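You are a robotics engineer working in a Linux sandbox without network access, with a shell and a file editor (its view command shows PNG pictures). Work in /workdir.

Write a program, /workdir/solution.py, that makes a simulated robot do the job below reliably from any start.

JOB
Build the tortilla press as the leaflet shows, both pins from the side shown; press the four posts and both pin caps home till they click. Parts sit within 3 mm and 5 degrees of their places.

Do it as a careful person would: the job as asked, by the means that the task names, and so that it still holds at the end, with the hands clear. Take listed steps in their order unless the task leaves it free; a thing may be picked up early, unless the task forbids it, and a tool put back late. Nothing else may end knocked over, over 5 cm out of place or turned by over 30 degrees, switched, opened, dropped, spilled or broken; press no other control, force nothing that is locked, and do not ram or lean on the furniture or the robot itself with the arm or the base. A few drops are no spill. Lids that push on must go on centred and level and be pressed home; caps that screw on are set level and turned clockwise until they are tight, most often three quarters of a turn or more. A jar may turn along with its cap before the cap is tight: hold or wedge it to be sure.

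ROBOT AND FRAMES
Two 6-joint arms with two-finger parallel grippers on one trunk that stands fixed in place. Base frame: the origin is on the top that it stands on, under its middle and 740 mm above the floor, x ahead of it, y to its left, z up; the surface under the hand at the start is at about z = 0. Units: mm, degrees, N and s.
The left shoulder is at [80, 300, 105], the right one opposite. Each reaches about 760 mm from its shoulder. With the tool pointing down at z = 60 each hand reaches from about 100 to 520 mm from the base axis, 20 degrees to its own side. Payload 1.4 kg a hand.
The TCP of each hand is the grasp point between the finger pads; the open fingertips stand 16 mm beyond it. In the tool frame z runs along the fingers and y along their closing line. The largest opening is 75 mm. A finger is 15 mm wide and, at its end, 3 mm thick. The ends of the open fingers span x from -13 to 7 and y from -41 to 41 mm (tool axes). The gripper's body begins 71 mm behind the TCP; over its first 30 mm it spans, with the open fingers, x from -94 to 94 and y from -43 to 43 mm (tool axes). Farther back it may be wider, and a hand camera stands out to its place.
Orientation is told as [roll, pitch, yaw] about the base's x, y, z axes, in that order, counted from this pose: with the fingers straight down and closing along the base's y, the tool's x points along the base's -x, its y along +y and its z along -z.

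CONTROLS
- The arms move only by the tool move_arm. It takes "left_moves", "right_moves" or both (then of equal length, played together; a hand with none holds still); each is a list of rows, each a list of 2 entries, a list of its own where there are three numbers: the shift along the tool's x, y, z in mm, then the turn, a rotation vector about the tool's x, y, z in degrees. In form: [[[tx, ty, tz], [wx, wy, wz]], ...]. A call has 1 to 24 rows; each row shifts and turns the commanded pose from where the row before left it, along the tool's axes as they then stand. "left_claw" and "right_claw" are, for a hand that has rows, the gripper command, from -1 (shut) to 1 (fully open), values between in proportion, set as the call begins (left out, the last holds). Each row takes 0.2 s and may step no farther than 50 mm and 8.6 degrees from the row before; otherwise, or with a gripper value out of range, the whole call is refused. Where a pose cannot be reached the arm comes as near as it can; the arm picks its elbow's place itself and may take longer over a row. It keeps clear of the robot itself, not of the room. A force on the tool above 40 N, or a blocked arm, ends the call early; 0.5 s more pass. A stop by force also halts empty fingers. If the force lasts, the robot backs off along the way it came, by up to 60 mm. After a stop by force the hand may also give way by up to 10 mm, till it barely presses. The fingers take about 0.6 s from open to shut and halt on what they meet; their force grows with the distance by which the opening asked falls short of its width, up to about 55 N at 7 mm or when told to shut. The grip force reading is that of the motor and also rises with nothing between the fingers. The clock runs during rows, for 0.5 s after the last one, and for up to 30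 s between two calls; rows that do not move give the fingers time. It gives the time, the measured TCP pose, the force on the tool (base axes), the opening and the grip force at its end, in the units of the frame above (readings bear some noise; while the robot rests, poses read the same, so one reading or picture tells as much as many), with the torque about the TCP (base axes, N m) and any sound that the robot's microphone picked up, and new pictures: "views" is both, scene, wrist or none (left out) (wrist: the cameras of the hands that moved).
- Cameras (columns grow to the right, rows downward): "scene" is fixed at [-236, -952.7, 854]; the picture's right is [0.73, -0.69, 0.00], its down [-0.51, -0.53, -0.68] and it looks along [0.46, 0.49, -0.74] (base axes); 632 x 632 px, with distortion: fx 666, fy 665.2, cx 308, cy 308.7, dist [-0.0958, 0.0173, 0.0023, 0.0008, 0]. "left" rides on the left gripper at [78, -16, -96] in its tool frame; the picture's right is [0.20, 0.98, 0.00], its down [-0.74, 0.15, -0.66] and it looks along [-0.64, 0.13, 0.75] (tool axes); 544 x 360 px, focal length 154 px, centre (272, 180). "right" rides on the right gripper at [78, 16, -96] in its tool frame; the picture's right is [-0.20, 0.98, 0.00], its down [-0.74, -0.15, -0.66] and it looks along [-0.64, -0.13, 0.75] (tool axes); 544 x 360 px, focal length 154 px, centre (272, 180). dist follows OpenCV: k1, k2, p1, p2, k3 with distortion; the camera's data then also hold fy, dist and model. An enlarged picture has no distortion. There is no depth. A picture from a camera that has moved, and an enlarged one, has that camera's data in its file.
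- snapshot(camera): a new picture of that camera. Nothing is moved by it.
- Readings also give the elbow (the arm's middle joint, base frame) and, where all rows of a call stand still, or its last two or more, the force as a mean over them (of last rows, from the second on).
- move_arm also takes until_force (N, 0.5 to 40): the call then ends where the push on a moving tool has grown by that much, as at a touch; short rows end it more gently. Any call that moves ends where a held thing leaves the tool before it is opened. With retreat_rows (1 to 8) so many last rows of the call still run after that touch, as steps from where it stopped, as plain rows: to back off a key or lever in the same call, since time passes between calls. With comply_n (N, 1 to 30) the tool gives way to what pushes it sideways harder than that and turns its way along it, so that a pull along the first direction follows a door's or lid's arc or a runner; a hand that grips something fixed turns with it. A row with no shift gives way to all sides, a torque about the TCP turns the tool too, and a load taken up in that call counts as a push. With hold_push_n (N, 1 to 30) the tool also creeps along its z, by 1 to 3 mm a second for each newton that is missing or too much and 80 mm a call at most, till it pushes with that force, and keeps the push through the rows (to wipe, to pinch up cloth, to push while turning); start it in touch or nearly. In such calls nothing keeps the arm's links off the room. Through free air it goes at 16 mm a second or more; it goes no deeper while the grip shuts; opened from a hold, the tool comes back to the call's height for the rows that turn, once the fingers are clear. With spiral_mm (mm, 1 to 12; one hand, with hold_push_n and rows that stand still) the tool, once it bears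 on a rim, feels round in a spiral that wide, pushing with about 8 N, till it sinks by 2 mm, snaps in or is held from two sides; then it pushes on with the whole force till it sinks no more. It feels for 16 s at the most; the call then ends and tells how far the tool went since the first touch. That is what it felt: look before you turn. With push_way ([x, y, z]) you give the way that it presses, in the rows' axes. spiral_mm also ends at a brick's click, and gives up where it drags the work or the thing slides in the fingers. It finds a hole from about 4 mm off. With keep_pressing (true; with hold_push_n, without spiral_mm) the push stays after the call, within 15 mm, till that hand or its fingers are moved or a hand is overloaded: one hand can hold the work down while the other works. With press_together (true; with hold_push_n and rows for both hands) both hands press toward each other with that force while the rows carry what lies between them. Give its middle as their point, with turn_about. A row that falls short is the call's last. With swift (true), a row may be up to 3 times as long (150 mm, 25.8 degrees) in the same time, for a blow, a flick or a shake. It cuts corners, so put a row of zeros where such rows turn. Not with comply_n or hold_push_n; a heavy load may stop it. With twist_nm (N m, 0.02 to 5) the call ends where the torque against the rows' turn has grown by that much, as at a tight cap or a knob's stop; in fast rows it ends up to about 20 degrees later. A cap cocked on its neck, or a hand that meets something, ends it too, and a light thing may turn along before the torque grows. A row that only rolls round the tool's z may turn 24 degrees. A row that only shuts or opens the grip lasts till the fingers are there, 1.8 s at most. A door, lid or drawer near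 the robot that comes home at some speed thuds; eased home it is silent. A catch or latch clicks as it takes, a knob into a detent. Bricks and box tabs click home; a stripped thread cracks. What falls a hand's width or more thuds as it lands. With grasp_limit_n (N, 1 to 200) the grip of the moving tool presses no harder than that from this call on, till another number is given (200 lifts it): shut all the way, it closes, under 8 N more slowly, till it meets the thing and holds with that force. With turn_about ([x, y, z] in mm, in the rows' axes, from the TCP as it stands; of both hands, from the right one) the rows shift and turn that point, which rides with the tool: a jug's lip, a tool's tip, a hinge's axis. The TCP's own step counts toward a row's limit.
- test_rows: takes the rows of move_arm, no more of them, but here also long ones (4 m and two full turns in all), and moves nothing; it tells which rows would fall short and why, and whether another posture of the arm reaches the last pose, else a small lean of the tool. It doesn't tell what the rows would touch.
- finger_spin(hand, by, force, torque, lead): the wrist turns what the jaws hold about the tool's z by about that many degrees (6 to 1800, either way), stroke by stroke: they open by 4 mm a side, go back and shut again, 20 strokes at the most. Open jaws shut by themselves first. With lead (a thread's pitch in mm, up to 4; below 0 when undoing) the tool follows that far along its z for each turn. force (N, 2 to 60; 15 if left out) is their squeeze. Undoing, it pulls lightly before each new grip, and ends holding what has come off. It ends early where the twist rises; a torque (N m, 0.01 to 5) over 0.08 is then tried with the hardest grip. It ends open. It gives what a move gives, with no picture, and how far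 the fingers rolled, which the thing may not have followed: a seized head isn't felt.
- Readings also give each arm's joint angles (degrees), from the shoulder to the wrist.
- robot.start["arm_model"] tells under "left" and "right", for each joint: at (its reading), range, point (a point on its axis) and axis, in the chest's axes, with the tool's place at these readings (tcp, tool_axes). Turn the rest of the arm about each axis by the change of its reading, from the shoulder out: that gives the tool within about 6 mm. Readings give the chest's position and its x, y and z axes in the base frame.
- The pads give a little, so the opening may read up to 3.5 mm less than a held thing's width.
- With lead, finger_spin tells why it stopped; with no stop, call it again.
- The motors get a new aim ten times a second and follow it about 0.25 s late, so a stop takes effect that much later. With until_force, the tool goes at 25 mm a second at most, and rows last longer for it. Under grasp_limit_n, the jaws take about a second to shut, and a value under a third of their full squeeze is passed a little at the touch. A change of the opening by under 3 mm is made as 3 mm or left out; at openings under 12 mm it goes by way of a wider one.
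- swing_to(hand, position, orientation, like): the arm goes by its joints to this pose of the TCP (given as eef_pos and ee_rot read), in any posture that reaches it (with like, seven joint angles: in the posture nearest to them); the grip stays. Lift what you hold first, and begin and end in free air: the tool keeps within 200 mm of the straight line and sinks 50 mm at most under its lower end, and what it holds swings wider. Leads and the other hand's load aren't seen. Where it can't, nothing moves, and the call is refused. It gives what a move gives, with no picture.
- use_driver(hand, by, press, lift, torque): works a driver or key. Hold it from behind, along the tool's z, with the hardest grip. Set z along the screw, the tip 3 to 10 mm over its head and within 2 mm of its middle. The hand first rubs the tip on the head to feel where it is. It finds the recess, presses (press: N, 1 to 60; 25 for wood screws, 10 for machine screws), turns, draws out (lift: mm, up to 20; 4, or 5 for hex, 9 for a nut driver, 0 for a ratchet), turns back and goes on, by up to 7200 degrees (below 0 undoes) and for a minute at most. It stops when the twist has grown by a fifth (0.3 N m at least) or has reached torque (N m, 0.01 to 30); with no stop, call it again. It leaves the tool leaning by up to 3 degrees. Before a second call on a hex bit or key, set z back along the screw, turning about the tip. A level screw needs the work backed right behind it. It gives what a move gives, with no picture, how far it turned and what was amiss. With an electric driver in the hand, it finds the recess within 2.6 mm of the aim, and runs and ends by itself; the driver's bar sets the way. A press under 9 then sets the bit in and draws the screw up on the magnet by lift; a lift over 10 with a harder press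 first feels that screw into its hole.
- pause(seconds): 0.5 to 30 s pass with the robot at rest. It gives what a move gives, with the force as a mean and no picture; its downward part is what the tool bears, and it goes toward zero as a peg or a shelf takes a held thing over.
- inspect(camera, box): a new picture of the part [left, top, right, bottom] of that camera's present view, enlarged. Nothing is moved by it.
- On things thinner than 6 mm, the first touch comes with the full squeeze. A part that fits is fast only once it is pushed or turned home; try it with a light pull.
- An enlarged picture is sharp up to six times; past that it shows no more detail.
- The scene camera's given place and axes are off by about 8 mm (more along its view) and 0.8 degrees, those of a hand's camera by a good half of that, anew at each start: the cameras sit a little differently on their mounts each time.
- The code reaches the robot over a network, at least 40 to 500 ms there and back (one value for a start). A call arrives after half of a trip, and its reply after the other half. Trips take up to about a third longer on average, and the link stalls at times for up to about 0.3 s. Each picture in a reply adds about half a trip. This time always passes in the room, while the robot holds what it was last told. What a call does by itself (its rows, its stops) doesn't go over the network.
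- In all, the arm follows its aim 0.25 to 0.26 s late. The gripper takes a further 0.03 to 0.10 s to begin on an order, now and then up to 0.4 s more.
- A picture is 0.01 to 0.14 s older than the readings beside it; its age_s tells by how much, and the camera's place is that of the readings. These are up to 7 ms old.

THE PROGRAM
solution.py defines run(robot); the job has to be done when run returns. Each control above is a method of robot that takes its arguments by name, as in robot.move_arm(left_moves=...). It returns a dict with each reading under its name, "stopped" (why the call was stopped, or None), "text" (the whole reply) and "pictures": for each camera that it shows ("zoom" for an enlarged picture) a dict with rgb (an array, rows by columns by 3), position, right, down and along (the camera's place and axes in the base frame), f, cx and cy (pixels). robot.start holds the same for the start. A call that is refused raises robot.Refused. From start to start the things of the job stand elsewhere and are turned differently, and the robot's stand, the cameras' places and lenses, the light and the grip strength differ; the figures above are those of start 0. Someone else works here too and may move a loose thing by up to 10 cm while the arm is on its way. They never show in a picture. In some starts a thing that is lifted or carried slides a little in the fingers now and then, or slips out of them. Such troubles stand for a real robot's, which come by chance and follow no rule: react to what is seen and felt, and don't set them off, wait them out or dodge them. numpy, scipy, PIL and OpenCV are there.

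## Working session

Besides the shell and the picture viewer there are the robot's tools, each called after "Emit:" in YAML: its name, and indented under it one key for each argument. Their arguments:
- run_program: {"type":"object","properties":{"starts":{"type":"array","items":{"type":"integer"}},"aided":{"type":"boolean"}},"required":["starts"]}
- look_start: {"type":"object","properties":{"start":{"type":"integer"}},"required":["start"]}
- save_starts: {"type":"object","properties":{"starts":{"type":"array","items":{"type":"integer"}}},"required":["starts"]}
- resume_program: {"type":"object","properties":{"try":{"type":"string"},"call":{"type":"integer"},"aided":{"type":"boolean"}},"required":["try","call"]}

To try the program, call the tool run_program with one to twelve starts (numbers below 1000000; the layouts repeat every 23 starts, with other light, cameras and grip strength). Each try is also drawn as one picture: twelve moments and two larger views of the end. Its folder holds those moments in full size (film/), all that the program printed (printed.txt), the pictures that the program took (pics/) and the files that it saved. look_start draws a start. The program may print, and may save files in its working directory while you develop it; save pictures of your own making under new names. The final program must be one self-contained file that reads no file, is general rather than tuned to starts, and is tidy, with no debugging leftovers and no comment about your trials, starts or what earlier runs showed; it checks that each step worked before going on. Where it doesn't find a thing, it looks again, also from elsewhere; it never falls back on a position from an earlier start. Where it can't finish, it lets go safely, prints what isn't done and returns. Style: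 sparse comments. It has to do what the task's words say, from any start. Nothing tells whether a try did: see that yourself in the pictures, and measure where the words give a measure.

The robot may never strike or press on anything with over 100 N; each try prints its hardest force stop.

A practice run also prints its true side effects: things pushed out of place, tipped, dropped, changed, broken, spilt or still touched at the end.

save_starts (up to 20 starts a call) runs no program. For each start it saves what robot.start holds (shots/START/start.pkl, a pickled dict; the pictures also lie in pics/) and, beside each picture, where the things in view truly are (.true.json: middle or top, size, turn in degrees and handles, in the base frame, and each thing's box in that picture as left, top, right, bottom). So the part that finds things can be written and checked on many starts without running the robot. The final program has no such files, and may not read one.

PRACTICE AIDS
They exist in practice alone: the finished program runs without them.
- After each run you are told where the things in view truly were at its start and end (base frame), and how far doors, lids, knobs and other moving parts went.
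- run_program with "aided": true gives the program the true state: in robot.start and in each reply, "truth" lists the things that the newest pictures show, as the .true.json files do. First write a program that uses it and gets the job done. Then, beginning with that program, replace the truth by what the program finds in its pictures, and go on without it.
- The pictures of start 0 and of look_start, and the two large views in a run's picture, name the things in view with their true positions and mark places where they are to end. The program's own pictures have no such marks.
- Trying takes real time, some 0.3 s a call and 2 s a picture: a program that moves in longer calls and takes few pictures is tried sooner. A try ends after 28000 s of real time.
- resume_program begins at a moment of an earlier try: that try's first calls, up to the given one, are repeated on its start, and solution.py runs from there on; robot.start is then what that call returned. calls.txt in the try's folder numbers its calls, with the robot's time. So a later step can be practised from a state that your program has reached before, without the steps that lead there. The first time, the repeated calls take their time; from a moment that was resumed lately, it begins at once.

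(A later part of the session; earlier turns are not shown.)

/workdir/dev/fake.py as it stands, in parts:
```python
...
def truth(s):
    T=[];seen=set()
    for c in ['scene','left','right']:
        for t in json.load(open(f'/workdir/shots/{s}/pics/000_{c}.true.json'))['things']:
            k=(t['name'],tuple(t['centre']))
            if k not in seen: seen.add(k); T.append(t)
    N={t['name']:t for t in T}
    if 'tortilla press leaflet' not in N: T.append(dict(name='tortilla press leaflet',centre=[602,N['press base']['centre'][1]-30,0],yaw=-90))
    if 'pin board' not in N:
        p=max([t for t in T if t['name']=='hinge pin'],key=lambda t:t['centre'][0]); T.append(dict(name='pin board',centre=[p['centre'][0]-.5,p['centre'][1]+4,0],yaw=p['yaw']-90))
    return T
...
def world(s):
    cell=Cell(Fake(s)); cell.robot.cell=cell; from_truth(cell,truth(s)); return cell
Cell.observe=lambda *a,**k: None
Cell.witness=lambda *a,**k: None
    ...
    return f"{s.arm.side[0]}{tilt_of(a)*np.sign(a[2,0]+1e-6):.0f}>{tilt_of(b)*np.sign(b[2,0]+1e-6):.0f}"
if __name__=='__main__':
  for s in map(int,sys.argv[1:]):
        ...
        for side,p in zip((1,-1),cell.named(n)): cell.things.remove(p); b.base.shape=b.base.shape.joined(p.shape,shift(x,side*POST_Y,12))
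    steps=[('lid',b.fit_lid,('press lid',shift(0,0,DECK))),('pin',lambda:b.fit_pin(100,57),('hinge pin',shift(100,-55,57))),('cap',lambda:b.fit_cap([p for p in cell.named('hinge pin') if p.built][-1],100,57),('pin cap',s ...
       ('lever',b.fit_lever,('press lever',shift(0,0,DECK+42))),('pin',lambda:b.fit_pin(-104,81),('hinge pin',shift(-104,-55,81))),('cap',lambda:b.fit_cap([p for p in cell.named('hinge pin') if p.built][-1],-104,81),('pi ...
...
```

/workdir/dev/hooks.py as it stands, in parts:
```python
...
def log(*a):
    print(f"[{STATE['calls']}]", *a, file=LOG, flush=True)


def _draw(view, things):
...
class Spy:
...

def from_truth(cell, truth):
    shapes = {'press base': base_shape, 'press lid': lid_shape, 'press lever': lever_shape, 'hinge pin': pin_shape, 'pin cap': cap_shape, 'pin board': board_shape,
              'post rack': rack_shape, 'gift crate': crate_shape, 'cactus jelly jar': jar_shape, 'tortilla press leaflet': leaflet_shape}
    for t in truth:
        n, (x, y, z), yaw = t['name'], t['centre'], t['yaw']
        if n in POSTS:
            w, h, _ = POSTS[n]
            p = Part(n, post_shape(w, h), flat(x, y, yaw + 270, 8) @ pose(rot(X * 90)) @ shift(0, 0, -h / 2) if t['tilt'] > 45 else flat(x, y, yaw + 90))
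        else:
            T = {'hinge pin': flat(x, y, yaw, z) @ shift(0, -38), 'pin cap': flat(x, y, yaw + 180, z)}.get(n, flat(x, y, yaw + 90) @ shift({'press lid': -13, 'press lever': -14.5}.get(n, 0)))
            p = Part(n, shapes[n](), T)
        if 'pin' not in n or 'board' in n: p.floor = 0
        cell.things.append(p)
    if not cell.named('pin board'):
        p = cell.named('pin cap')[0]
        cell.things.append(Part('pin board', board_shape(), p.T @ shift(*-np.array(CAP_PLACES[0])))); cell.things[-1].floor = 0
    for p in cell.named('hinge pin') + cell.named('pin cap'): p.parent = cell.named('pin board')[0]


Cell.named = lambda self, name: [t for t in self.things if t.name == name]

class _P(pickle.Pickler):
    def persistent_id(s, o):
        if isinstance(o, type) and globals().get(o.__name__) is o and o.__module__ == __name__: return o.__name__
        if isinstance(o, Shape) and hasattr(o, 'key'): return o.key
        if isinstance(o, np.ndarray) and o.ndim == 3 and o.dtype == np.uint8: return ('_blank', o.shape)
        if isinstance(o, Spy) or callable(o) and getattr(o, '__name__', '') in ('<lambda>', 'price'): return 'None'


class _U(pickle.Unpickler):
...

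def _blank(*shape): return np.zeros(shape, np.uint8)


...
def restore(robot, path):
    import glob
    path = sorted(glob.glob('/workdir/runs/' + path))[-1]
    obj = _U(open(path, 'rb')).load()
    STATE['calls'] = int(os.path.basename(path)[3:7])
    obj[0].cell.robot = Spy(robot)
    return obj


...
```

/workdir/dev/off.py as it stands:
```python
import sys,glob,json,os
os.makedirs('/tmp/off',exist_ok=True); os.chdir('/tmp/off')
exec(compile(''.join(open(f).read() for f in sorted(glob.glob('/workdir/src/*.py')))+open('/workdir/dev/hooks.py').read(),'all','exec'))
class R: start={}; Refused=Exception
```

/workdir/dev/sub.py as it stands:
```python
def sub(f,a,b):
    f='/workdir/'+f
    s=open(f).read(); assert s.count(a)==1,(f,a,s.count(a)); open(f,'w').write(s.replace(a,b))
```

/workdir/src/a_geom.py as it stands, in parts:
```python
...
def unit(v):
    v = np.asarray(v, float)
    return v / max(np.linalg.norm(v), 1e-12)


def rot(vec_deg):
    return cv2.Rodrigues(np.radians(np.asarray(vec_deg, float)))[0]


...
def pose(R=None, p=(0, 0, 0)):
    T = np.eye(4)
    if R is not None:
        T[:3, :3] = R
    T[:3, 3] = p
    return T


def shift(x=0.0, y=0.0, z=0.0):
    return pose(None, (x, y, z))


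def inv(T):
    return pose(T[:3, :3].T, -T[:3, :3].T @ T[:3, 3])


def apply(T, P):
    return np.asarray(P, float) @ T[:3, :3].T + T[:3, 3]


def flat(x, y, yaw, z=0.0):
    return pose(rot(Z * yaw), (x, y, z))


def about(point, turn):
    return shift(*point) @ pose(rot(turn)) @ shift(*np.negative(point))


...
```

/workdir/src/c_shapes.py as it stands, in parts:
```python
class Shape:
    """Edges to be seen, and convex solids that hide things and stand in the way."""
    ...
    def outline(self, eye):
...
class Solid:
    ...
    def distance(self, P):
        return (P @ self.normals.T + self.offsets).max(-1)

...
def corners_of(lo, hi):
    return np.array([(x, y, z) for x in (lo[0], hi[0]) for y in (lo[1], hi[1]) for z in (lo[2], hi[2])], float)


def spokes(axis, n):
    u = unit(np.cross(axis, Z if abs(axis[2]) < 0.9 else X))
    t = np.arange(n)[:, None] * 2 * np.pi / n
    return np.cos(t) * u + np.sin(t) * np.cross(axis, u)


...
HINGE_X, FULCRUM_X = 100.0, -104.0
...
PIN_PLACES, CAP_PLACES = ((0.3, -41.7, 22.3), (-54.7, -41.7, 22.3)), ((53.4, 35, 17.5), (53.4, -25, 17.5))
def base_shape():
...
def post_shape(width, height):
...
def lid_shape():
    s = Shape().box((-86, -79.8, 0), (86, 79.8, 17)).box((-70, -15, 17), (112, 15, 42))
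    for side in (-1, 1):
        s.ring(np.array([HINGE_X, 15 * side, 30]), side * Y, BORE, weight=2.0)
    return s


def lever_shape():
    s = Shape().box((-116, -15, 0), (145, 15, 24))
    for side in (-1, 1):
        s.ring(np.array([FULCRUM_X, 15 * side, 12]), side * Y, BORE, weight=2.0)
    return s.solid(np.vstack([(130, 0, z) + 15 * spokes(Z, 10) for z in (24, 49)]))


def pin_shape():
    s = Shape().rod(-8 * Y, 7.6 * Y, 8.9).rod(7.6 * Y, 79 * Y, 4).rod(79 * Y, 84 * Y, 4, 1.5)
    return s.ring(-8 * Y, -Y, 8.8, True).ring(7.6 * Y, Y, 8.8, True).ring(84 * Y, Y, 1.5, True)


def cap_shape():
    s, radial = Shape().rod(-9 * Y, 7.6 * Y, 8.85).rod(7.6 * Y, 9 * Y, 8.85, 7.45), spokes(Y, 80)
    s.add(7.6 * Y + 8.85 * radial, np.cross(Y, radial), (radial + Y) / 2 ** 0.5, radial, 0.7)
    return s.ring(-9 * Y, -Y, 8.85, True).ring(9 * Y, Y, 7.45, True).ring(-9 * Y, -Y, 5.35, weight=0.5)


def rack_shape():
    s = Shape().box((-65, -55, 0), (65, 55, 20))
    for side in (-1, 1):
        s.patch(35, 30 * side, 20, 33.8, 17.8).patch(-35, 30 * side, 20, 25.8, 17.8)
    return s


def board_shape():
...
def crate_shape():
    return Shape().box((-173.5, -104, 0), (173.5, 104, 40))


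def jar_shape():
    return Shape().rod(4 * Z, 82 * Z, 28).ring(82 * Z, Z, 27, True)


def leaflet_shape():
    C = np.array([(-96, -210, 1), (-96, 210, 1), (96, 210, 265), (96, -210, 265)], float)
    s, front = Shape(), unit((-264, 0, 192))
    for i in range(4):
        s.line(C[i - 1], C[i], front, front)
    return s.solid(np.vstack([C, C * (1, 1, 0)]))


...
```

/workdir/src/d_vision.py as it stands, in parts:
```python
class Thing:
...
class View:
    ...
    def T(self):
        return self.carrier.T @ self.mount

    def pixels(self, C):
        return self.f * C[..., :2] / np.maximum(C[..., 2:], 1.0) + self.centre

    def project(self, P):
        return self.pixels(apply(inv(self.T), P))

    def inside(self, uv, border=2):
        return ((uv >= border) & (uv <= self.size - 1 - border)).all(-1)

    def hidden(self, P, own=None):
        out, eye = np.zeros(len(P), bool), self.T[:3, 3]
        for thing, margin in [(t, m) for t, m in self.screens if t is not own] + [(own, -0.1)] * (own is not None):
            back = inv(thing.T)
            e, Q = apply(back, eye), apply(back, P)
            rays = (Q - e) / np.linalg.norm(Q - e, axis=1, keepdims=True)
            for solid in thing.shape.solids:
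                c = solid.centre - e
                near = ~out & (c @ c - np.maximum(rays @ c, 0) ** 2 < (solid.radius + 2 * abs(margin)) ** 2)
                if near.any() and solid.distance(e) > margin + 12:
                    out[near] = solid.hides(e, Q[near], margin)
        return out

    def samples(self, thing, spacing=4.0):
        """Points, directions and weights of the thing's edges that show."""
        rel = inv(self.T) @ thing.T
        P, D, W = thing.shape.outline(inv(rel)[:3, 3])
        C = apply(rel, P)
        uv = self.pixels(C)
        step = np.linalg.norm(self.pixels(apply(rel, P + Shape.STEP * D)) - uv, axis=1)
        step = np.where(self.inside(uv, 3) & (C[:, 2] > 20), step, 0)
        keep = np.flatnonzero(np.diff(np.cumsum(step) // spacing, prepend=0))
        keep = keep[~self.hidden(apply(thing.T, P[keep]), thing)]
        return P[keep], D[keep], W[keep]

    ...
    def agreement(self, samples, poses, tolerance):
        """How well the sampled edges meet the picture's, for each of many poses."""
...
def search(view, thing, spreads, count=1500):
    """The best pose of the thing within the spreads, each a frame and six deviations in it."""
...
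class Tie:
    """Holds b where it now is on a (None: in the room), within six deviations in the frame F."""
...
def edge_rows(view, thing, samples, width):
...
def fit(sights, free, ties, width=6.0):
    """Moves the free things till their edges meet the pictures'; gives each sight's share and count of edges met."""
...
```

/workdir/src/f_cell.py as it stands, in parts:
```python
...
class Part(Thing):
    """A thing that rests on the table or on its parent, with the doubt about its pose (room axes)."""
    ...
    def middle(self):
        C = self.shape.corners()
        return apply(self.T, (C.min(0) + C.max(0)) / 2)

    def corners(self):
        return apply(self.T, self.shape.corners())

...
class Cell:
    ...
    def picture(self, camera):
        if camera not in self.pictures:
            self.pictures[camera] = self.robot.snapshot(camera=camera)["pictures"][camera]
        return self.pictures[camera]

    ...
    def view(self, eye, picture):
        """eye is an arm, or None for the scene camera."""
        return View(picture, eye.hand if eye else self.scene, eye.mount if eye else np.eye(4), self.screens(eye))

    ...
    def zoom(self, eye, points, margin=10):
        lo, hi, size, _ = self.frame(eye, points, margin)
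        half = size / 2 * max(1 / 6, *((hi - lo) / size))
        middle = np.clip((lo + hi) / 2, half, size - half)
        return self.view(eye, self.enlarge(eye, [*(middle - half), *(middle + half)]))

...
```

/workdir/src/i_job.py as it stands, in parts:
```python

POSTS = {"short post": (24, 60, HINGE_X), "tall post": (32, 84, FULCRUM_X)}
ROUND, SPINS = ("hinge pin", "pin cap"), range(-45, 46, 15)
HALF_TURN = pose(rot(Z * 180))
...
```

View /workdir/dev/o.jpg

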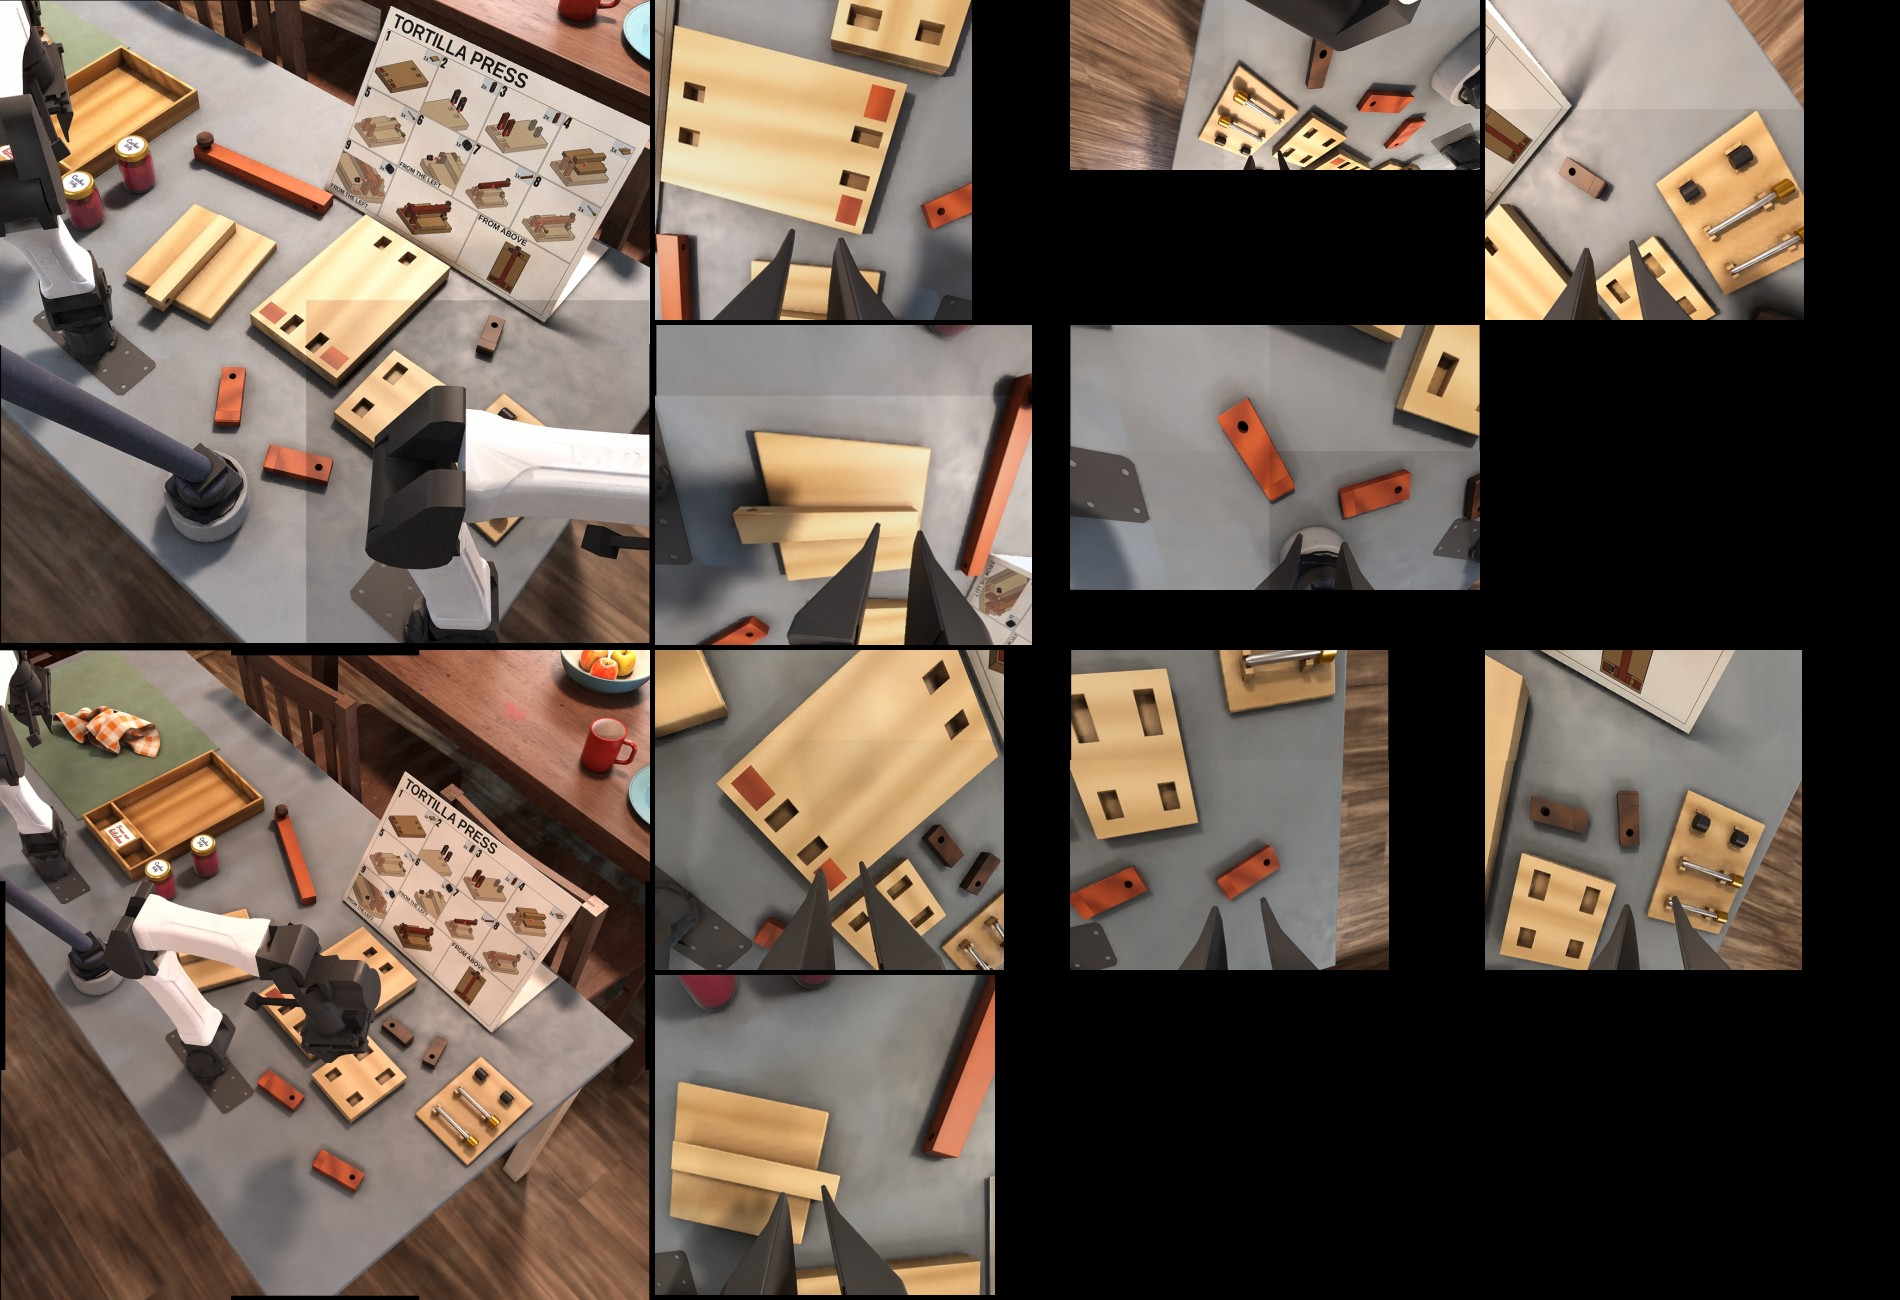

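```bash
cd /workdir; cat > dev/data.py <<'E'
src=open('/workdir/dev/fake.py').read(); exec(src[:src.index('Cell.observe=')])
def start_view(s):
    cell=world(s); p=dict(cell.picture('scene'))
    K=np.array([[p['f'],0,p['cx']-.5],[0,p.get('fy',p['f']),p['cy']-.5],[0,0,1]]); K2=np.array([[p['f']*2,0,p['cx']*2-.5],[0,p['f']*2,p['cy']*2-.5],[0,0,1]])
    m=cv2.initUndistortRectifyMap(K,np.array(p['dist']),None,K2,(1264,1264),cv2.CV_32FC1)
    return cell,None,dict(rgb=cv2.remap(np.ascontiguousarray(p['rgb']),*m,cv2.INTER_CUBIC),f=2*p['f'],cx=2*p['cx'],cy=2*p['cy'])
def run_view(d,k):
    cell,eye,p=_U(open(f'{d}/v{k}.pkl','rb')).load(); p['rgb']=cv2.imread(f'{d}/v{k}.png')[:,:,::-1]
    cell.things=[]; from_truth(cell,pickle.load(open(d+'/truth.pkl','rb')))
    return cell,eye,p
def all_views(starts=range(23),runs='022*'):
    for s in starts: yield (str(s),*start_view(s))
    for d in sorted(glob.glob('/workdir/runs/'+runs)):
        for f in sorted(glob.glob(d+'/v*.pkl')): yield (d.split('start')[1]+'v'+f[-5],*run_view(d,f[-5]))
def calibrate(cell,v):
    big=max([t for t in cell.things if t.name in('press base','press lid','post rack','pin board')],key=lambda t:len(v.samples(t)[0]))
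    cam=v.carrier; sp=[(shift(*big.middle()),[15,15,8,1,1,1.5])]
    cam.T=big.T@inv(search(v,big,sp,3000))@cam.T
    return fit([(v,t) for t in cell.things if t.name.startswith(('press','post r','pin b'))],[cam],[Tie(None,cam,*sp[0])])
E
cat > dev/col.py <<'E'
exec(open('/workdir/dev/data.py').read())
S={}
for tag,cell,eye,p in all_views():
    v=cell.view(eye,p); calibrate(cell,v)
    L=np.log(cv2.GaussianBlur(v.rgb.astype(np.float32),(0,0),1.2)+12); F=np.dstack([L[...,0]-L[...,1],L[...,1]-L[...,2],L[...,1]])
    def at(P,own=None):
        uv=v.project(P); ok=v.inside(uv)&~v.hidden(P,own); uv=np.rint(uv[ok]).astype(int); return F[uv[:,1],uv[:,0]]
    by=cell.named('press base')[0].T[1,3]
    tb=at(np.array([(x,y+by,.5) for x in range(20,520,12) for y in range(-350,500,12)],float)); ref=np.median(tb,0)
    S.setdefault('table',[]).append(tb-ref); S.setdefault('ref',[]).append(ref[None])
    r=np.random.default_rng(0)
    for t in cell.things:
        sol=t.shape.solids[0]; P=sol.centre+.6*(r.dirichlet(np.ones(len(sol.corners))*.3,60)@sol.corners-sol.centre)
        v.screens,keep=[(a,m) for a,m in v.screens if a is not t],v.screens
        c=at(apply(t.T,P)); v.screens=keep
        if len(c)>25: S.setdefault(t.name,[]).append(np.median(c,0)[None]-ref)
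pickle.dump(S,open('/tmp/col.pkl','wb'))
for n,c in S.items():
    c=np.vstack(c); print(f'{n[:14]:15s}',len(c),*[np.percentile(c[:,k],[2,15,50,85,98]) for k in range(3)])
E
python3 dev/col.py
```

```text
table           34348 [-0.04 -0.02  0.    0.02  0.11] [-0.06 -0.02  0.    0.02  0.09] [-1.03 -0.32  0.    0.1   0.21]
ref             34 [-0.02 -0.    0.04  0.09  0.11] [-0.03  0.01  0.05  0.09  0.12] [4.82 4.89 5.03 5.19 5.27]
press base      24 [0.01 0.04 0.13 0.18 0.21] [0.01 0.2  0.28 0.32 0.33] [-0.71  0.23  0.33  0.36  0.41]
press lever     25 [0.29 0.43 0.56 0.67 0.75] [0.24 0.27 0.38 0.46 0.47] [-0.88 -0.3  -0.18 -0.01  0.11]
hinge pin       50 [0.12 0.2  0.28 0.35 0.38] [0.34 0.54 1.   1.17 1.34] [-0.73 -0.48 -0.25 -0.13  0.06]
short post      47 [0.19 0.21 0.31 0.37 0.4 ] [0.06 0.12 0.17 0.23 0.25] [-1.02 -0.83 -0.63 -0.33 -0.16]
tall post       49 [0.36 0.5  0.69 0.75 0.78] [0.07 0.25 0.35 0.45 0.48] [-0.61 -0.54 -0.44 -0.24  0.01]
pin cap         53 [-0.    0.03  0.07  0.09  0.12] [-0.04 -0.01  0.01  0.04  0.05] [-1.35 -1.21 -1.06 -0.89 -0.78]
gift crate      10 [0.17 0.21 0.27 0.31 0.31] [0.3  0.38 0.48 0.5  0.53] [-0.15 -0.07  0.04  0.31  0.41]
tortilla press  23 [0.02 0.03 0.04 0.07 0.09] [0.04 0.05 0.06 0.08 0.09] [-0.01  0.07  0.17  0.31  0.41]
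cactus jelly j  37 [-0.09 -0.06  0.35  0.65  0.82] [-0.14 -0.07  0.07  0.29  0.47] [-1.4  -1.17 -0.78  0.52  0.66]
post rack       24 [0.   0.08 0.16 0.2  0.22] [0.16 0.22 0.28 0.34 0.36] [0.04 0.21 0.3  0.36 0.38]
pin board       28 [0.06 0.15 0.2  0.24 0.25] [0.19 0.23 0.3  0.37 0.39] [-0.24 -0.05  0.02  0.2   0.28]
press lid       24 [0.01 0.13 0.19 0.23 0.25] [0.25 0.27 0.31 0.35 0.36] [-0.65 -0.35  0.16  0.27  0.32]
```

```bash
cd /workdir; python3 - <<'E'
import cv2,numpy as np,glob
o=np.zeros((720,1632,3),np.uint8)
F=[sorted(glob.glob('runs/021_start13/pics/*zoom.png'))[k] for k in (0,1,3,4)]
for i,f in enumerate(F):
    im=cv2.imread(f)[:360,:544]; im=(255*(im/255.)**.6).astype(np.uint8); o[i//3*360:i//3*360+360,i%3*544:i%3*544+544]=im
im=cv2.imread('runs/022_start28/v0.png'); o[360:,544:1088]=cv2.resize(im[220:420,130:432],(544,360),interpolation=cv2.INTER_CUBIC)
im=cv2.imread('runs/022_start35/v0.png'); o[360:,1088:]=cv2.resize(im[1120:1420,1100:1553],(544,360),interpolation=cv2.INTER_CUBIC)
cv2.imwrite('dev/o.jpg',o,[1,92])
E
```

```text
(no output)
```

View /workdir/dev/o.jpg

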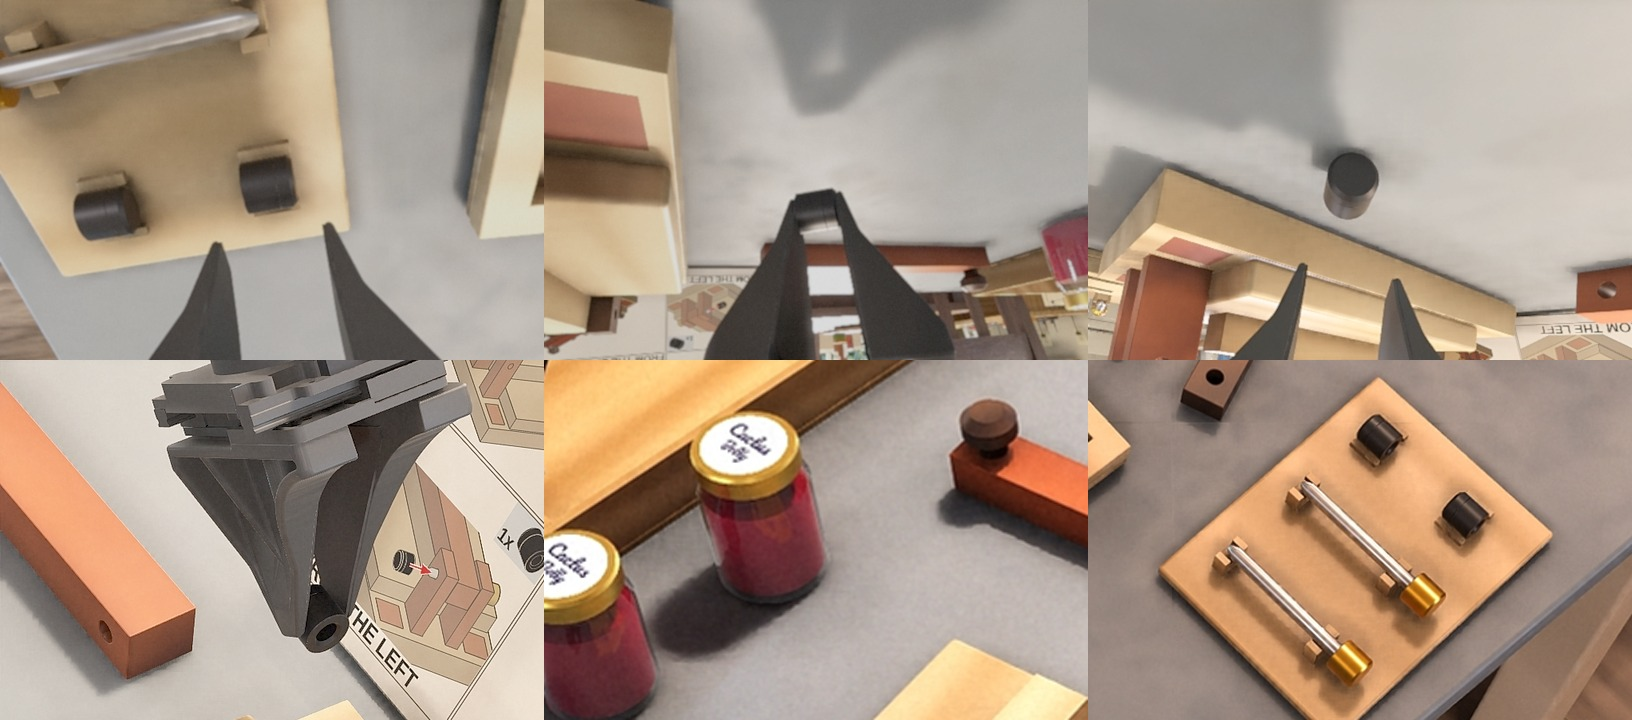

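```bash
cd /workdir; cat > src/g_find.py <<'E'


POSTS = {"short post": (24, 60, HINGE_X), "tall post": (32, 84, FULCRUM_X)}
UPRIGHT = (np.eye(3),)
ON_ANY_FACE = (rot(90 * X), rot(90 * Y), np.eye(3), rot(180 * X))

# A spot is a dark place that tells a part's ends apart: its point, two lighter points beside it, and its normal.
Kind = namedtuple("Kind", "shape count colour rests flip spots", defaults=(UPRIGHT, None, ()))


def hole(point, normal):
    return np.array([point, point + 7.2 * X, point - 7.2 * X, normal], float)


def post_kind(name, colour):
    width, height, _ = POSTS[name]
    spots = [hole(8 * side * Y + (height - 15) * Z, side * Y) for side in (-1, 1)]
    return Kind(post_shape(width, height), 2, colour, ON_ANY_FACE, about(height / 2 * Z, 180 * Y), spots)


KINDS = {
    "leaflet": Kind(leaflet_shape(), 1, "paper"),
    "crate": Kind(crate_shape(), 1, "wood"),
    "base": Kind(base_shape(), 1, "wood", flip=pose(rot(180 * Z))),
    "lid": Kind(lid_shape(), 1, "wood", flip=pose(rot(180 * Z))),
    "board": Kind(board_shape(), 1, "wood", flip=pose(rot(180 * Z)),
                  spots=[np.array([p, (p[0], p[1] + 21, 8), (p[0], p[1] - 21, 8), Z]) for p in CAP_PLACES]),
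    "rack": Kind(rack_shape(), 1, "wood"),
    "jar": Kind(jar_shape(), 2, "paper"),
    "lever": Kind(lever_shape(), 1, "red", flip=about(14.5 * X, 180 * Z), spots=[np.array([(130, 0, 43), (85, 0, 24), (70, 0, 24), Z])]),
    "tall post": post_kind("tall post", "red"),
    "short post": post_kind("short post", "brown"),
    "pin": Kind(pin_shape(), 2, "brass", (rot(-4 * X),)),
    "cap": Kind(cap_shape(), 2, "black", (np.eye(3), rot(90 * X), rot(-90 * X)), pose(rot(180 * Z)), [hole(-9 * Y, -Y)]),
}
Sighting = namedtuple("Sighting", "score seen margin thing")


def table_grid(step):
    x, y = np.meshgrid(np.arange(-60, 760, step), np.arange(-860, 860, step))
    return np.column_stack([x.ravel(), y.ravel(), np.zeros(x.size)])


def core_of(name):
    """Points that show a thing's own colour from every side."""
    if name == "jar":
        return 82 * Z + 17 * spokes(Z, 6)
    solid = KINDS[name].shape.solids[0]
    return np.vstack([solid.centre, solid.centre + 0.62 * (solid.corners[::len(solid.corners) // 8] - solid.centre)])


class Finder:
    """Finds things in one view by their colour and their edges."""

    def __init__(self, cell, view, spreads):
        self.cell, self.view, self.spreads = cell, view, spreads
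        self.tones = np.log(cv2.GaussianBlur(view.rgb.astype(np.float32), (0, 0), 1.0) + 12)
        r, g, b = np.moveaxis(self.tones, 2, 0)
        hues = np.dstack([r - g, g - b, g])
        uv = view.project(table_grid(10))
        table = self.at(hues, uv[view.inside(uv) & ~self.at(self.cover(0), uv)])
        table = table[(np.abs(table[:, :2] - 0.04) < 0.14).all(1) & (table[:, 2] > 4)]
        red, yellow, light = np.moveaxis(hues - (np.median(table, 0) if len(table) > 30 else (0.04, 0.05, 5)), 2, 0)
        grey = (np.abs(red) < 0.15) & (np.abs(yellow) < 0.12)
        self.colours = {
            "wood": (yellow > 0.11) & (yellow < 0.7) & (red < 0.75 * yellow + 0.1),
            "red": (red > 0.25) & (red > 0.9 * yellow),
            "brown": (red > 0.11) & (red < 0.55) & (red > yellow) & (light < 0),
            "brass": (yellow > 0.42) & (red < 0.65 * yellow),
            "black": grey & (light < -0.5),
            "paper": (red < 0.2) & (yellow < 0.25) & (light > -0.45),
            "table": grey & (light > -0.6),
        }

    def at(self, image, uv):
        uv = np.clip(np.rint(uv), 0, self.view.size - 1).astype(int)
        return image[uv[..., 1], uv[..., 0]]

    def cover(self, level):
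        """The pixels that are taken by the robot and by known things that rise above a level."""
        view, mask = self.view, np.zeros(self.view.size[::-1], np.uint8)
        for thing, _ in view.screens:
            for solid in thing.shape.solids:
                P = apply(thing.T, solid.corners)
                C = apply(inv(view.T), P)
                if P[:, 2].max() > level + 3 and (C[:, 2] > 15).sum() > 2:
                    hull = cv2.convexHull(np.int32(view.pixels(C[C[:, 2] > 15]).clip(-9000, 9000)))
                    cv2.fillConvexPoly(mask, hull, 1)
        return mask > 0

    def floors(self, P):
        out = np.zeros(len(P))
        for thing in self.cell.things:
            if KINDS[thing.name].colour == "wood":
                solid = thing.shape.solids[0]
                top = apply(thing.T, solid.corners)[:, 2].max()
                within = solid.distance(apply(inv(thing.T), P * (1, 1, 0) + (top - 4) * Z)) < 0
                out[within] = np.maximum(out[within], round(top, 1))
        return out

    def guesses(self, name, shape, keep=5):
        """The likeliest poses from a search over all places, turns and ways to rest."""
        kind, view, core = KINDS[name], self.view, core_of(name)
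        size = np.ptp(shape.corners(), axis=0).max()
        step, found = np.clip(size / 24, 2.5, 10), []
        yaws = {"jar": [0], "leaflet": range(-27, 28, 3)}.get(name, np.arange(0, 360, np.clip(900 / size, 4, 15)))
        grid = table_grid(step)
        grid = grid[view.inside(view.project(grid), -view.f * size / 600) & (apply(inv(view.T), grid)[:, 2] > 60)]
        grid[:, 2] = self.floors(grid) if size < 100 and name != "jar" else 0
        for level in np.unique(grid[:, 2]):
            # 1: the right colour, 0: hidden, -1: another colour
            fitting = np.where(self.cover(level), 0, np.where(self.colours[kind.colour], 1, -1)).astype(np.int8)
            fitting[[0, -1]] = fitting[:, [0, -1]] = 0
            for R in kind.rests:
                rest = pose(R, -(R @ core.mean(0)) * (1, 1, 0) - (shape.corners() @ R[2]).min() * Z)
                P = grid[grid[:, 2] == level]
                if size < 100:
                    P = P[self.at(fitting, view.project(P + apply(rest, core.mean(0)))) > 0]
                for yaw in yaws:
                    T = flat(0, 0, yaw) @ rest
                    votes = self.at(fitting, view.project(P[:, None] + apply(T, core)))
                    good = ((votes > 0).mean(1) > 0.3) & ((votes < 0).mean(1) < (0.4 if name in ("leaflet", "pin") else 0.25))
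                    found += self.rate(shape, T, P[good], step)
        out = []
        for _, T in sorted(found, key=lambda f: -f[0]):
            if len(out) < keep and all(np.linalg.norm(apply(T - U, core.mean(0))) > size / 3 or abs(T[:3, k] @ U[:3, k]) < 0.9
                                       for U in out for k in [np.ptp(shape.corners(), axis=0).argmax()]):
                out.append(T)
        return out

    def rate(self, shape, T, places, step):
        view, out = self.view, []
        tiles = np.floor(places[:, :2] / (0.3 * view.T[2, 3] + 60)) @ (1, 100)
        for tile in np.unique(tiles):
            poses = np.tile(T, ((tiles == tile).sum(), 1, 1))
            poses[:, :3, 3] += places[tiles == tile]
            middle = poses[len(poses) // 2]
            edges = shape.outline(apply(inv(middle), view.T[:3, 3]))
            scale = view.f / np.linalg.norm(middle[:3, 3] - view.T[:3, 3])
            score = view.agreement([a[::1 + len(a) // 70] for a in edges], poses, max(2.0, 0.6 * step * scale))
            out += [(score[k], poses[k]) for k in np.argsort(-score)[:4]]
        return out

    def judge(self, thing):
        """How well the picture bears a thing out, and what share of it can be seen."""
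        view, kind = self.view, KINDS[thing.name]
        samples = view.samples(thing, 3.0)
        whole = len(view.samples(thing, 3.0, True)[0])
        if len(samples[0]) < 12:
            return 0.0, 0.0
        share = edge_rows(view, thing, samples, 0.9)[2] @ samples[2] / samples[2].sum()

        def shown(P):
            return view.inside(view.project(P)) & ~view.hidden(P, Thing(T=thing.T, shape=Shape()), thing)

        core = apply(thing.T, core_of(thing.name))
        fill = self.at(self.colours[kind.colour], view.project(core))[shown(core)]
        darks = []
        for spot in kind.spots:
            P, normal = apply(thing.T, spot[:3]), thing.T[:3, :3] @ spot[3]
            if shown(P).all() and normal @ unit(view.T[:3, 3] - P[0]) > 0.3:
                tones = self.at(self.tones[..., 0], view.project(P))
                darks.append(np.clip((tones[1:].min() - tones[0] - 0.2) / 0.2, -1, 1))
        return share * min(1, 0.4 + fill.sum() / max(len(fill), 1)) + 0.1 * np.mean(darks or [0]), len(samples[0]) / whole

    def refine(self, thing, slack):
        middle = shift(*thing.middle())
        spread = (middle, np.hypot(self.spreads, (slack, slack, 0.5, 0.4, 0.4, min(8, 120 * slack / np.ptp(thing.corners(), axis=0).max()))))
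        tie = Tie(None, thing, *spread)
        thing.T = search(self.view, thing, [spread], 360)
        fit([(self.view, thing)], [thing], [tie], 3.0)
        return self.judge(thing)

    def sight(self, name, shape, T):
        """Refines a guess and the same one turned end for end."""
        kind, thing = KINDS[name], Part(name, shape, T)
        score, seen = self.refine(thing, np.clip(np.ptp(shape.corners(), axis=0).max() / 30, 2, 7))
        if kind.flip is None or score < 0.4:
            return Sighting(score, seen, 1, thing)
        twin = Part(name, shape, thing.T @ kind.flip)
        other, other_seen = self.refine(twin, 1.5)
        return Sighting(score, seen, score - other, thing) if score > other else Sighting(other, other_seen, other - score, twin)
E
python3 - <<'E'
exec(open('/workdir/dev/sub.py').read())
sub('src/d_vision.py','''    def hidden(self, P, own=None):
        out, eye = np.zeros(len(P), bool), self.T[:3, 3]
        for thing, margin in [(t, m) for t, m in self.screens if t is not own] + [(own, -0.1)] * (own is not None):
''','''    def hidden(self, P, screens):
        out, eye = np.zeros(len(P), bool), self.T[:3, 3]
        for thing, margin in screens:
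''')
sub('src/d_vision.py','''    def samples(self, thing, spacing=4.0):
        """Points, directions and weights of the thing's edges that show."""''','''    def shows(self, P, but=None):
        return self.inside(self.project(P)) & ~self.hidden(P, [(t, m) for t, m in self.screens if t is not but])

    def samples(self, thing, spacing=4.0, in_full=False):
        """Points, directions and weights of the thing's edges that show, or would if nothing cut them off."""''')
sub('src/d_vision.py','''        step = np.where(self.inside(uv, 3) & (C[:, 2] > 20), step, 0)
''','''        step = np.where((self.inside(uv, 3) | in_full) & (C[:, 2] > 20), step, 0)
''')
sub('src/d_vision.py','''        keep = keep[~self.hidden(apply(thing.T, P[keep]), thing)]
''','''        screens = [(t, m) for t, m in self.screens if t is not thing and not in_full] + [(thing, -0.1)]
        keep = keep[~self.hidden(apply(thing.T, P[keep]), screens)]
''')
sub('src/g_find.py','''
        def shown(P):
            return view.inside(view.project(P)) & ~view.hidden(P, Thing(T=thing.T, shape=Shape()), thing)

''','')
sub('src/g_find.py','[shown(core)]','[view.shows(core, thing)]')
sub('src/g_find.py','if shown(P).all()','if view.shows(P, thing).all()')
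s=open('/workdir/src/i_job.py').read()
s=s.replace('POSTS = {"short post": (24, 60, HINGE_X), "tall post": (32, 84, FULCRUM_X)}\n','')
for a,b in (('press base','base'),('press lid','lid'),('press lever','lever'),('hinge pin','pin'),('pin cap','cap'),('pin board','board')):
    s=s.replace(f'"{a}"',f'"{b}"')
open('/workdir/src/i_job.py','w').write(s)
s=open('/workdir/dev/hooks.py').read()
a=s.index('def from_truth'); b=s.index('Cell.named =')
s=s[:a]+'''NAMES = {'press base': 'base', 'press lid': 'lid', 'press lever': 'lever', 'hinge pin': 'pin', 'pin cap': 'cap', 'pin board': 'board', 'post rack': 'rack', 'gift crate': 'crate', 'cactus jelly jar': 'jar', 'tortilla press leaflet': 'leaflet'}


def true_parts(truth):
    out = []
    for t in truth:
        n, (x, y, z), yaw = NAMES.get(t['name'], t['name']), t['centre'], t['yaw']
        if n not in KINDS: continue
        if n in POSTS:
            w, h, _ = POSTS[n]
            T = flat(x, y, yaw + 270, 8) @ pose(rot(X * 90)) @ shift(0, 0, -h / 2) if t['tilt'] > 45 else flat(x, y, yaw + 90, z - h / 2)
        else:
            T = {'pin': flat(x, y, yaw, z) @ shift(0, -38), 'cap': flat(x, y, yaw + 180, z)}.get(n, flat(x, y, yaw + 90) @ shift({'lid': -13, 'lever': -14.5}.get(n, 0)))
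        out.append(Part(n, KINDS[n].shape, T))
        if n not in ROUND: out[-1].floor = 0
    return out


def from_truth(cell, truth):
    cell.things += true_parts(truth)
    if not cell.named('board'):
        p = cell.named('cap')[0]
        cell.things.append(Part('board', KINDS['board'].shape, p.T @ shift(*-np.array(CAP_PLACES[0])))); cell.things[-1].floor = 0
    for p in cell.named('pin') + cell.named('cap'): p.parent = cell.named('board')[0]


'''+s[b:]
s=s.replace("if isinstance(o, Shape) and hasattr(o, 'key'): return o.key","if isinstance(o, Shape) and hasattr(o, 'key'): return o.key\n        if isinstance(o, Shape) and any(o is k.shape for k in KINDS.values()): return ('_kind', ([n for n, k in KINDS.items() if k.shape is o][0],))")
s=s.replace("def _blank(","def _kind(n): return KINDS[n].shape\n\n\ndef _blank(")
s=s.replace("    obj[0].cell.robot = Spy(robot)","    obj[0].cell.robot = Spy(robot)\n    for t in obj[0].cell.things: t.name = NAMES.get(t.name, t.name)")
open('/workdir/dev/hooks.py','w').write(s)
s=open('/workdir/dev/data.py').read()
s=s.replace("('press base','press lid','post rack','pin board')","('base','lid','rack','board')").replace("t.name.startswith(('press','post r','pin b'))","t.name in ('base','lid','rack','board','lever')")
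open('/workdir/dev/data.py','w').write(s)
s=open('/workdir/dev/fake.py').read()
i=s.index("if __name__")
t=s[i:]
for a,b in (('press lid','lid'),('press lever','lever'),('hinge pin','pin'),('pin cap','cap')): t=t.replace(f"'{a}'",f"'{b}'")
open('/workdir/dev/fake.py','w').write(s[:i]+t)
E
cat > dev/f1.py <<'E'
exec(open('/workdir/dev/data.py').read())
def err(t,true):
    c=[u for u in true if u.name==t.name]
    if not c: return 999,0
    u=min(c,key=lambda u:np.linalg.norm(u.middle()-t.middle())); k={'pin':1,'cap':1,'tall post':2,'short post':2}.get(t.name,0)
    a=np.degrees(np.arccos(np.clip(u.T[:3,k]@t.T[:3,k],-1,1)))
    return np.linalg.norm(u.middle()-t.middle()), {'jar':0,'crate':min(a,180-a),'rack':min(a,180-a)}.get(t.name,a)
if __name__=='__main__':
  for tag,cell,eye,p in all_views([int(a) for a in sys.argv[2:]],sys.argv[1]):
    calibrate(cell,cell.view(eye,p)); true,cell.things=cell.things,[]
    t0=time.time(); f=Finder(cell,cell.view(eye,p),np.array([0,0,3,.6,.6,0])); print('==',tag,f'{time.time()-t0:.1f}')
    for n,k in KINDS.items():
        t0=time.time(); G=f.guesses(n,k.shape); t1=time.time(); S=sorted([f.sight(n,k.shape,T) for T in G],key=lambda s:-s.score)
        print(f'  {n:10s} {t1-t0:.1f}+{time.time()-t1:.1f}',*['|%.2f %.2f %.2f %s'%(s.score,s.seen,s.margin,'OK' if e[0]<12 and e[1]<12 else 'FLIP' if e[0]<30 and e[1]>160 else '--') for s in S[:4] for e in [err(s.thing,true)]])
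E
python3 dev/f1.py '022*28' 2>&1 | head -30
```

```text
all:441: RuntimeWarning: invalid value encountered in divide
== 28v0 0.1
  leaflet    1.2+0.2 |0.67 0.89 1.00 OK |0.36 0.69 1.00 -- |0.36 0.66 1.00 -- |0.20 0.93 1.00 --
  crate      1.3+0.2 |0.97 0.52 1.00 OK |0.64 0.65 1.00 -- |0.39 1.00 1.00 -- |0.38 1.00 1.00 --
  base       1.5+0.2 |0.97 1.00 0.32 OK |0.26 0.87 1.00 -- |0.24 1.00 1.00 -- |0.23 1.00 1.00 --
  lid        1.7+0.3 |0.93 1.00 0.22 OK |0.51 0.97 0.04 -- |0.49 0.76 0.06 -- |0.27 0.65 1.00 --
  board      1.8+0.3 |0.71 1.00 0.00 -- |0.70 0.92 0.03 -- |0.64 1.00 0.01 -- |0.57 1.00 0.01 --
  rack       2.4+0.2 |0.68 0.78 1.00 OK |0.40 1.00 1.00 -- |0.38 1.00 1.00 -- |0.27 0.67 1.00 --
  jar        0.2+0.1 |0.62 1.00 1.00 OK |0.42 1.00 1.00 -- |0.37 1.00 1.00 -- |0.32 1.00 1.00 --
  lever      0.9+0.2 |0.83 1.00 0.07 FLIP |0.49 0.88 0.06 -- |0.30 0.53 1.00 -- |0.22 1.00 1.00 --
  tall post  2.5+0.3 |1.06 0.79 0.39 OK |1.03 1.00 0.36 OK |0.72 0.82 0.00 -- |0.61 0.93 0.01 --
  short post 4.3+0.3 |0.98 1.00 0.38 OK |0.61 1.00 0.03 -- |0.57 1.00 0.02 -- |0.50 0.98 0.02 --
  pin        0.4+0.1 |0.40 0.91 1.00 -- |0.36 1.00 1.00 -- |0.35 1.00 1.00 -- |0.35 1.00 1.00 --
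  cap        2.1+0.2 |0.69 1.00 0.05 -- |0.59 1.00 0.11 -- |0.57 1.00 0.22 -- |0.55 1.00 0.04 --
== 28v1 0.0
  leaflet    0.3+0.1 |0.77 0.08 1.00 -- |0.50 0.25 1.00 -- |0.39 0.24 1.00 -- |0.25 0.15 1.00 --
  crate      0.9+0.2 |0.79 0.48 1.00 -- |0.69 0.67 1.00 -- |0.48 0.53 1.00 -- |0.30 0.43 1.00 --
  base       0.8+0.3 |0.98 1.00 0.31 OK |0.74 0.35 0.39 -- |0.50 0.43 0.05 -- |0.22 0.66 1.00 --
  lid        0.8+0.3 |0.56 0.47 0.03 -- |0.43 1.00 0.01 -- |0.43 1.00 0.08 -- |0.42 0.16 0.06 --
  board      0.8+0.3 |0.67 1.00 0.00 -- |0.55 1.00 0.03 -- |0.55 0.15 0.05 -- |0.52 1.00 0.01 --
  rack       1.0+0.2 |0.96 0.46 1.00 OK |0.45 0.49 1.00 -- |0.39 0.13 1.00 -- |0.39 0.27 1.00 --
  jar        0.0+0.1 |0.57 0.68 1.00 -- |0.34 0.91 1.00 -- |0.22 0.66 1.00 -- |0.17 0.69 1.00 --
  lever      0.4+0.2 |1.06 0.45 0.23 FLIP |0.92 0.21 0.03 -- |0.62 0.60 0.12 -- |0.38 0.88 1.00 --
  tall post  0.5+0.2 |1.04 0.62 0.12 OK |0.56 1.00 0.15 -- |0.49 0.40 0.05 -- |0.39 0.92 1.00 --
  short post 0.1+0.1 |0.30 0.71 1.00 -- |0.25 0.64 1.00 -- |0.22 0.46 1.00 -- |0.15 0.57 1.00 --
  pin        0.0+0.0
  cap        0.6+0.1 |0.43 0.64 0.04 -- |0.40 0.50 1.00 -- |0.39 1.00 1.00 -- |0.28 1.00 1.00 --
== 28v2 0.0
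  leaflet    0.5+0.1 |0.61 0.12 1.00 -- |0.48 0.13 1.00 -- |0.44 0.33 1.00 -- |0.41 0.17 1.00 --
  crate      1.2+0.2 |0.86 0.21 1.00 -- |0.77 0.23 1.00 -- |0.62 0.32 1.00 -- |0.40 0.31 1.00 --
```

```bash
cd /workdir; wc -l src/g_find.py dev/f1.py
cat > dev/f2.py <<'E'
exec(open('/workdir/dev/data.py').read())
o=[]
for d in ('022_start28','022_start35'):
    cell,eye,p=run_view('/workdir/runs/'+d,0); v=cell.view(eye,p); calibrate(cell,v)
    im=_draw(v,[t for t in cell.things if t.name in('leaflet','jar','lever','crate')])
    for t in [cell.named('leaflet')[0],cell.named('jar')[0],cell.named('lever')[0]]:
        uv=v.project(t.corners() if t.name!='lever' else apply(t.T,corners_of((95,-30,0),(150,30,50)))); c=(uv.max(0)+uv.min(0))/2; h=np.ptp(uv,axis=0).max()*.58
        s=300/h; o.append(cv2.warpAffine(im,np.float32([[s,0,300-s*c[0]],[0,s,300-s*c[1]]]),(600,600),flags=cv2.INTER_CUBIC))
cv2.imwrite('/workdir/dev/o.jpg',np.vstack([np.hstack(o[:3]),np.hstack(o[3:])])[:,:,::-1],[1,90])
E
python3 dev/f2.py; python3 -c "
import json
for t in json.load(open('/workdir/shots/0/pics/000_scene.true.json'))['things']:
    if 'post' not in t['name'] and 'pin' not in t['name']: print(t['name'],t.get('size'))"
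```

```text
  178 src/g_find.py
   14 dev/f1.py
  192 total
press base [164.0, 260.0, 27.0]
press lid [160.0, 199.0, 42.0]
press lever [30.0, 261.0, 49.0]
gift crate [208.0, 347.0, 40.0]
tortilla press leaflet [420.0, 193.0, 265.0]
cactus jelly jar [56.0, 56.0, 82.0]
cactus jelly jar [56.0, 56.0, 82.0]
```

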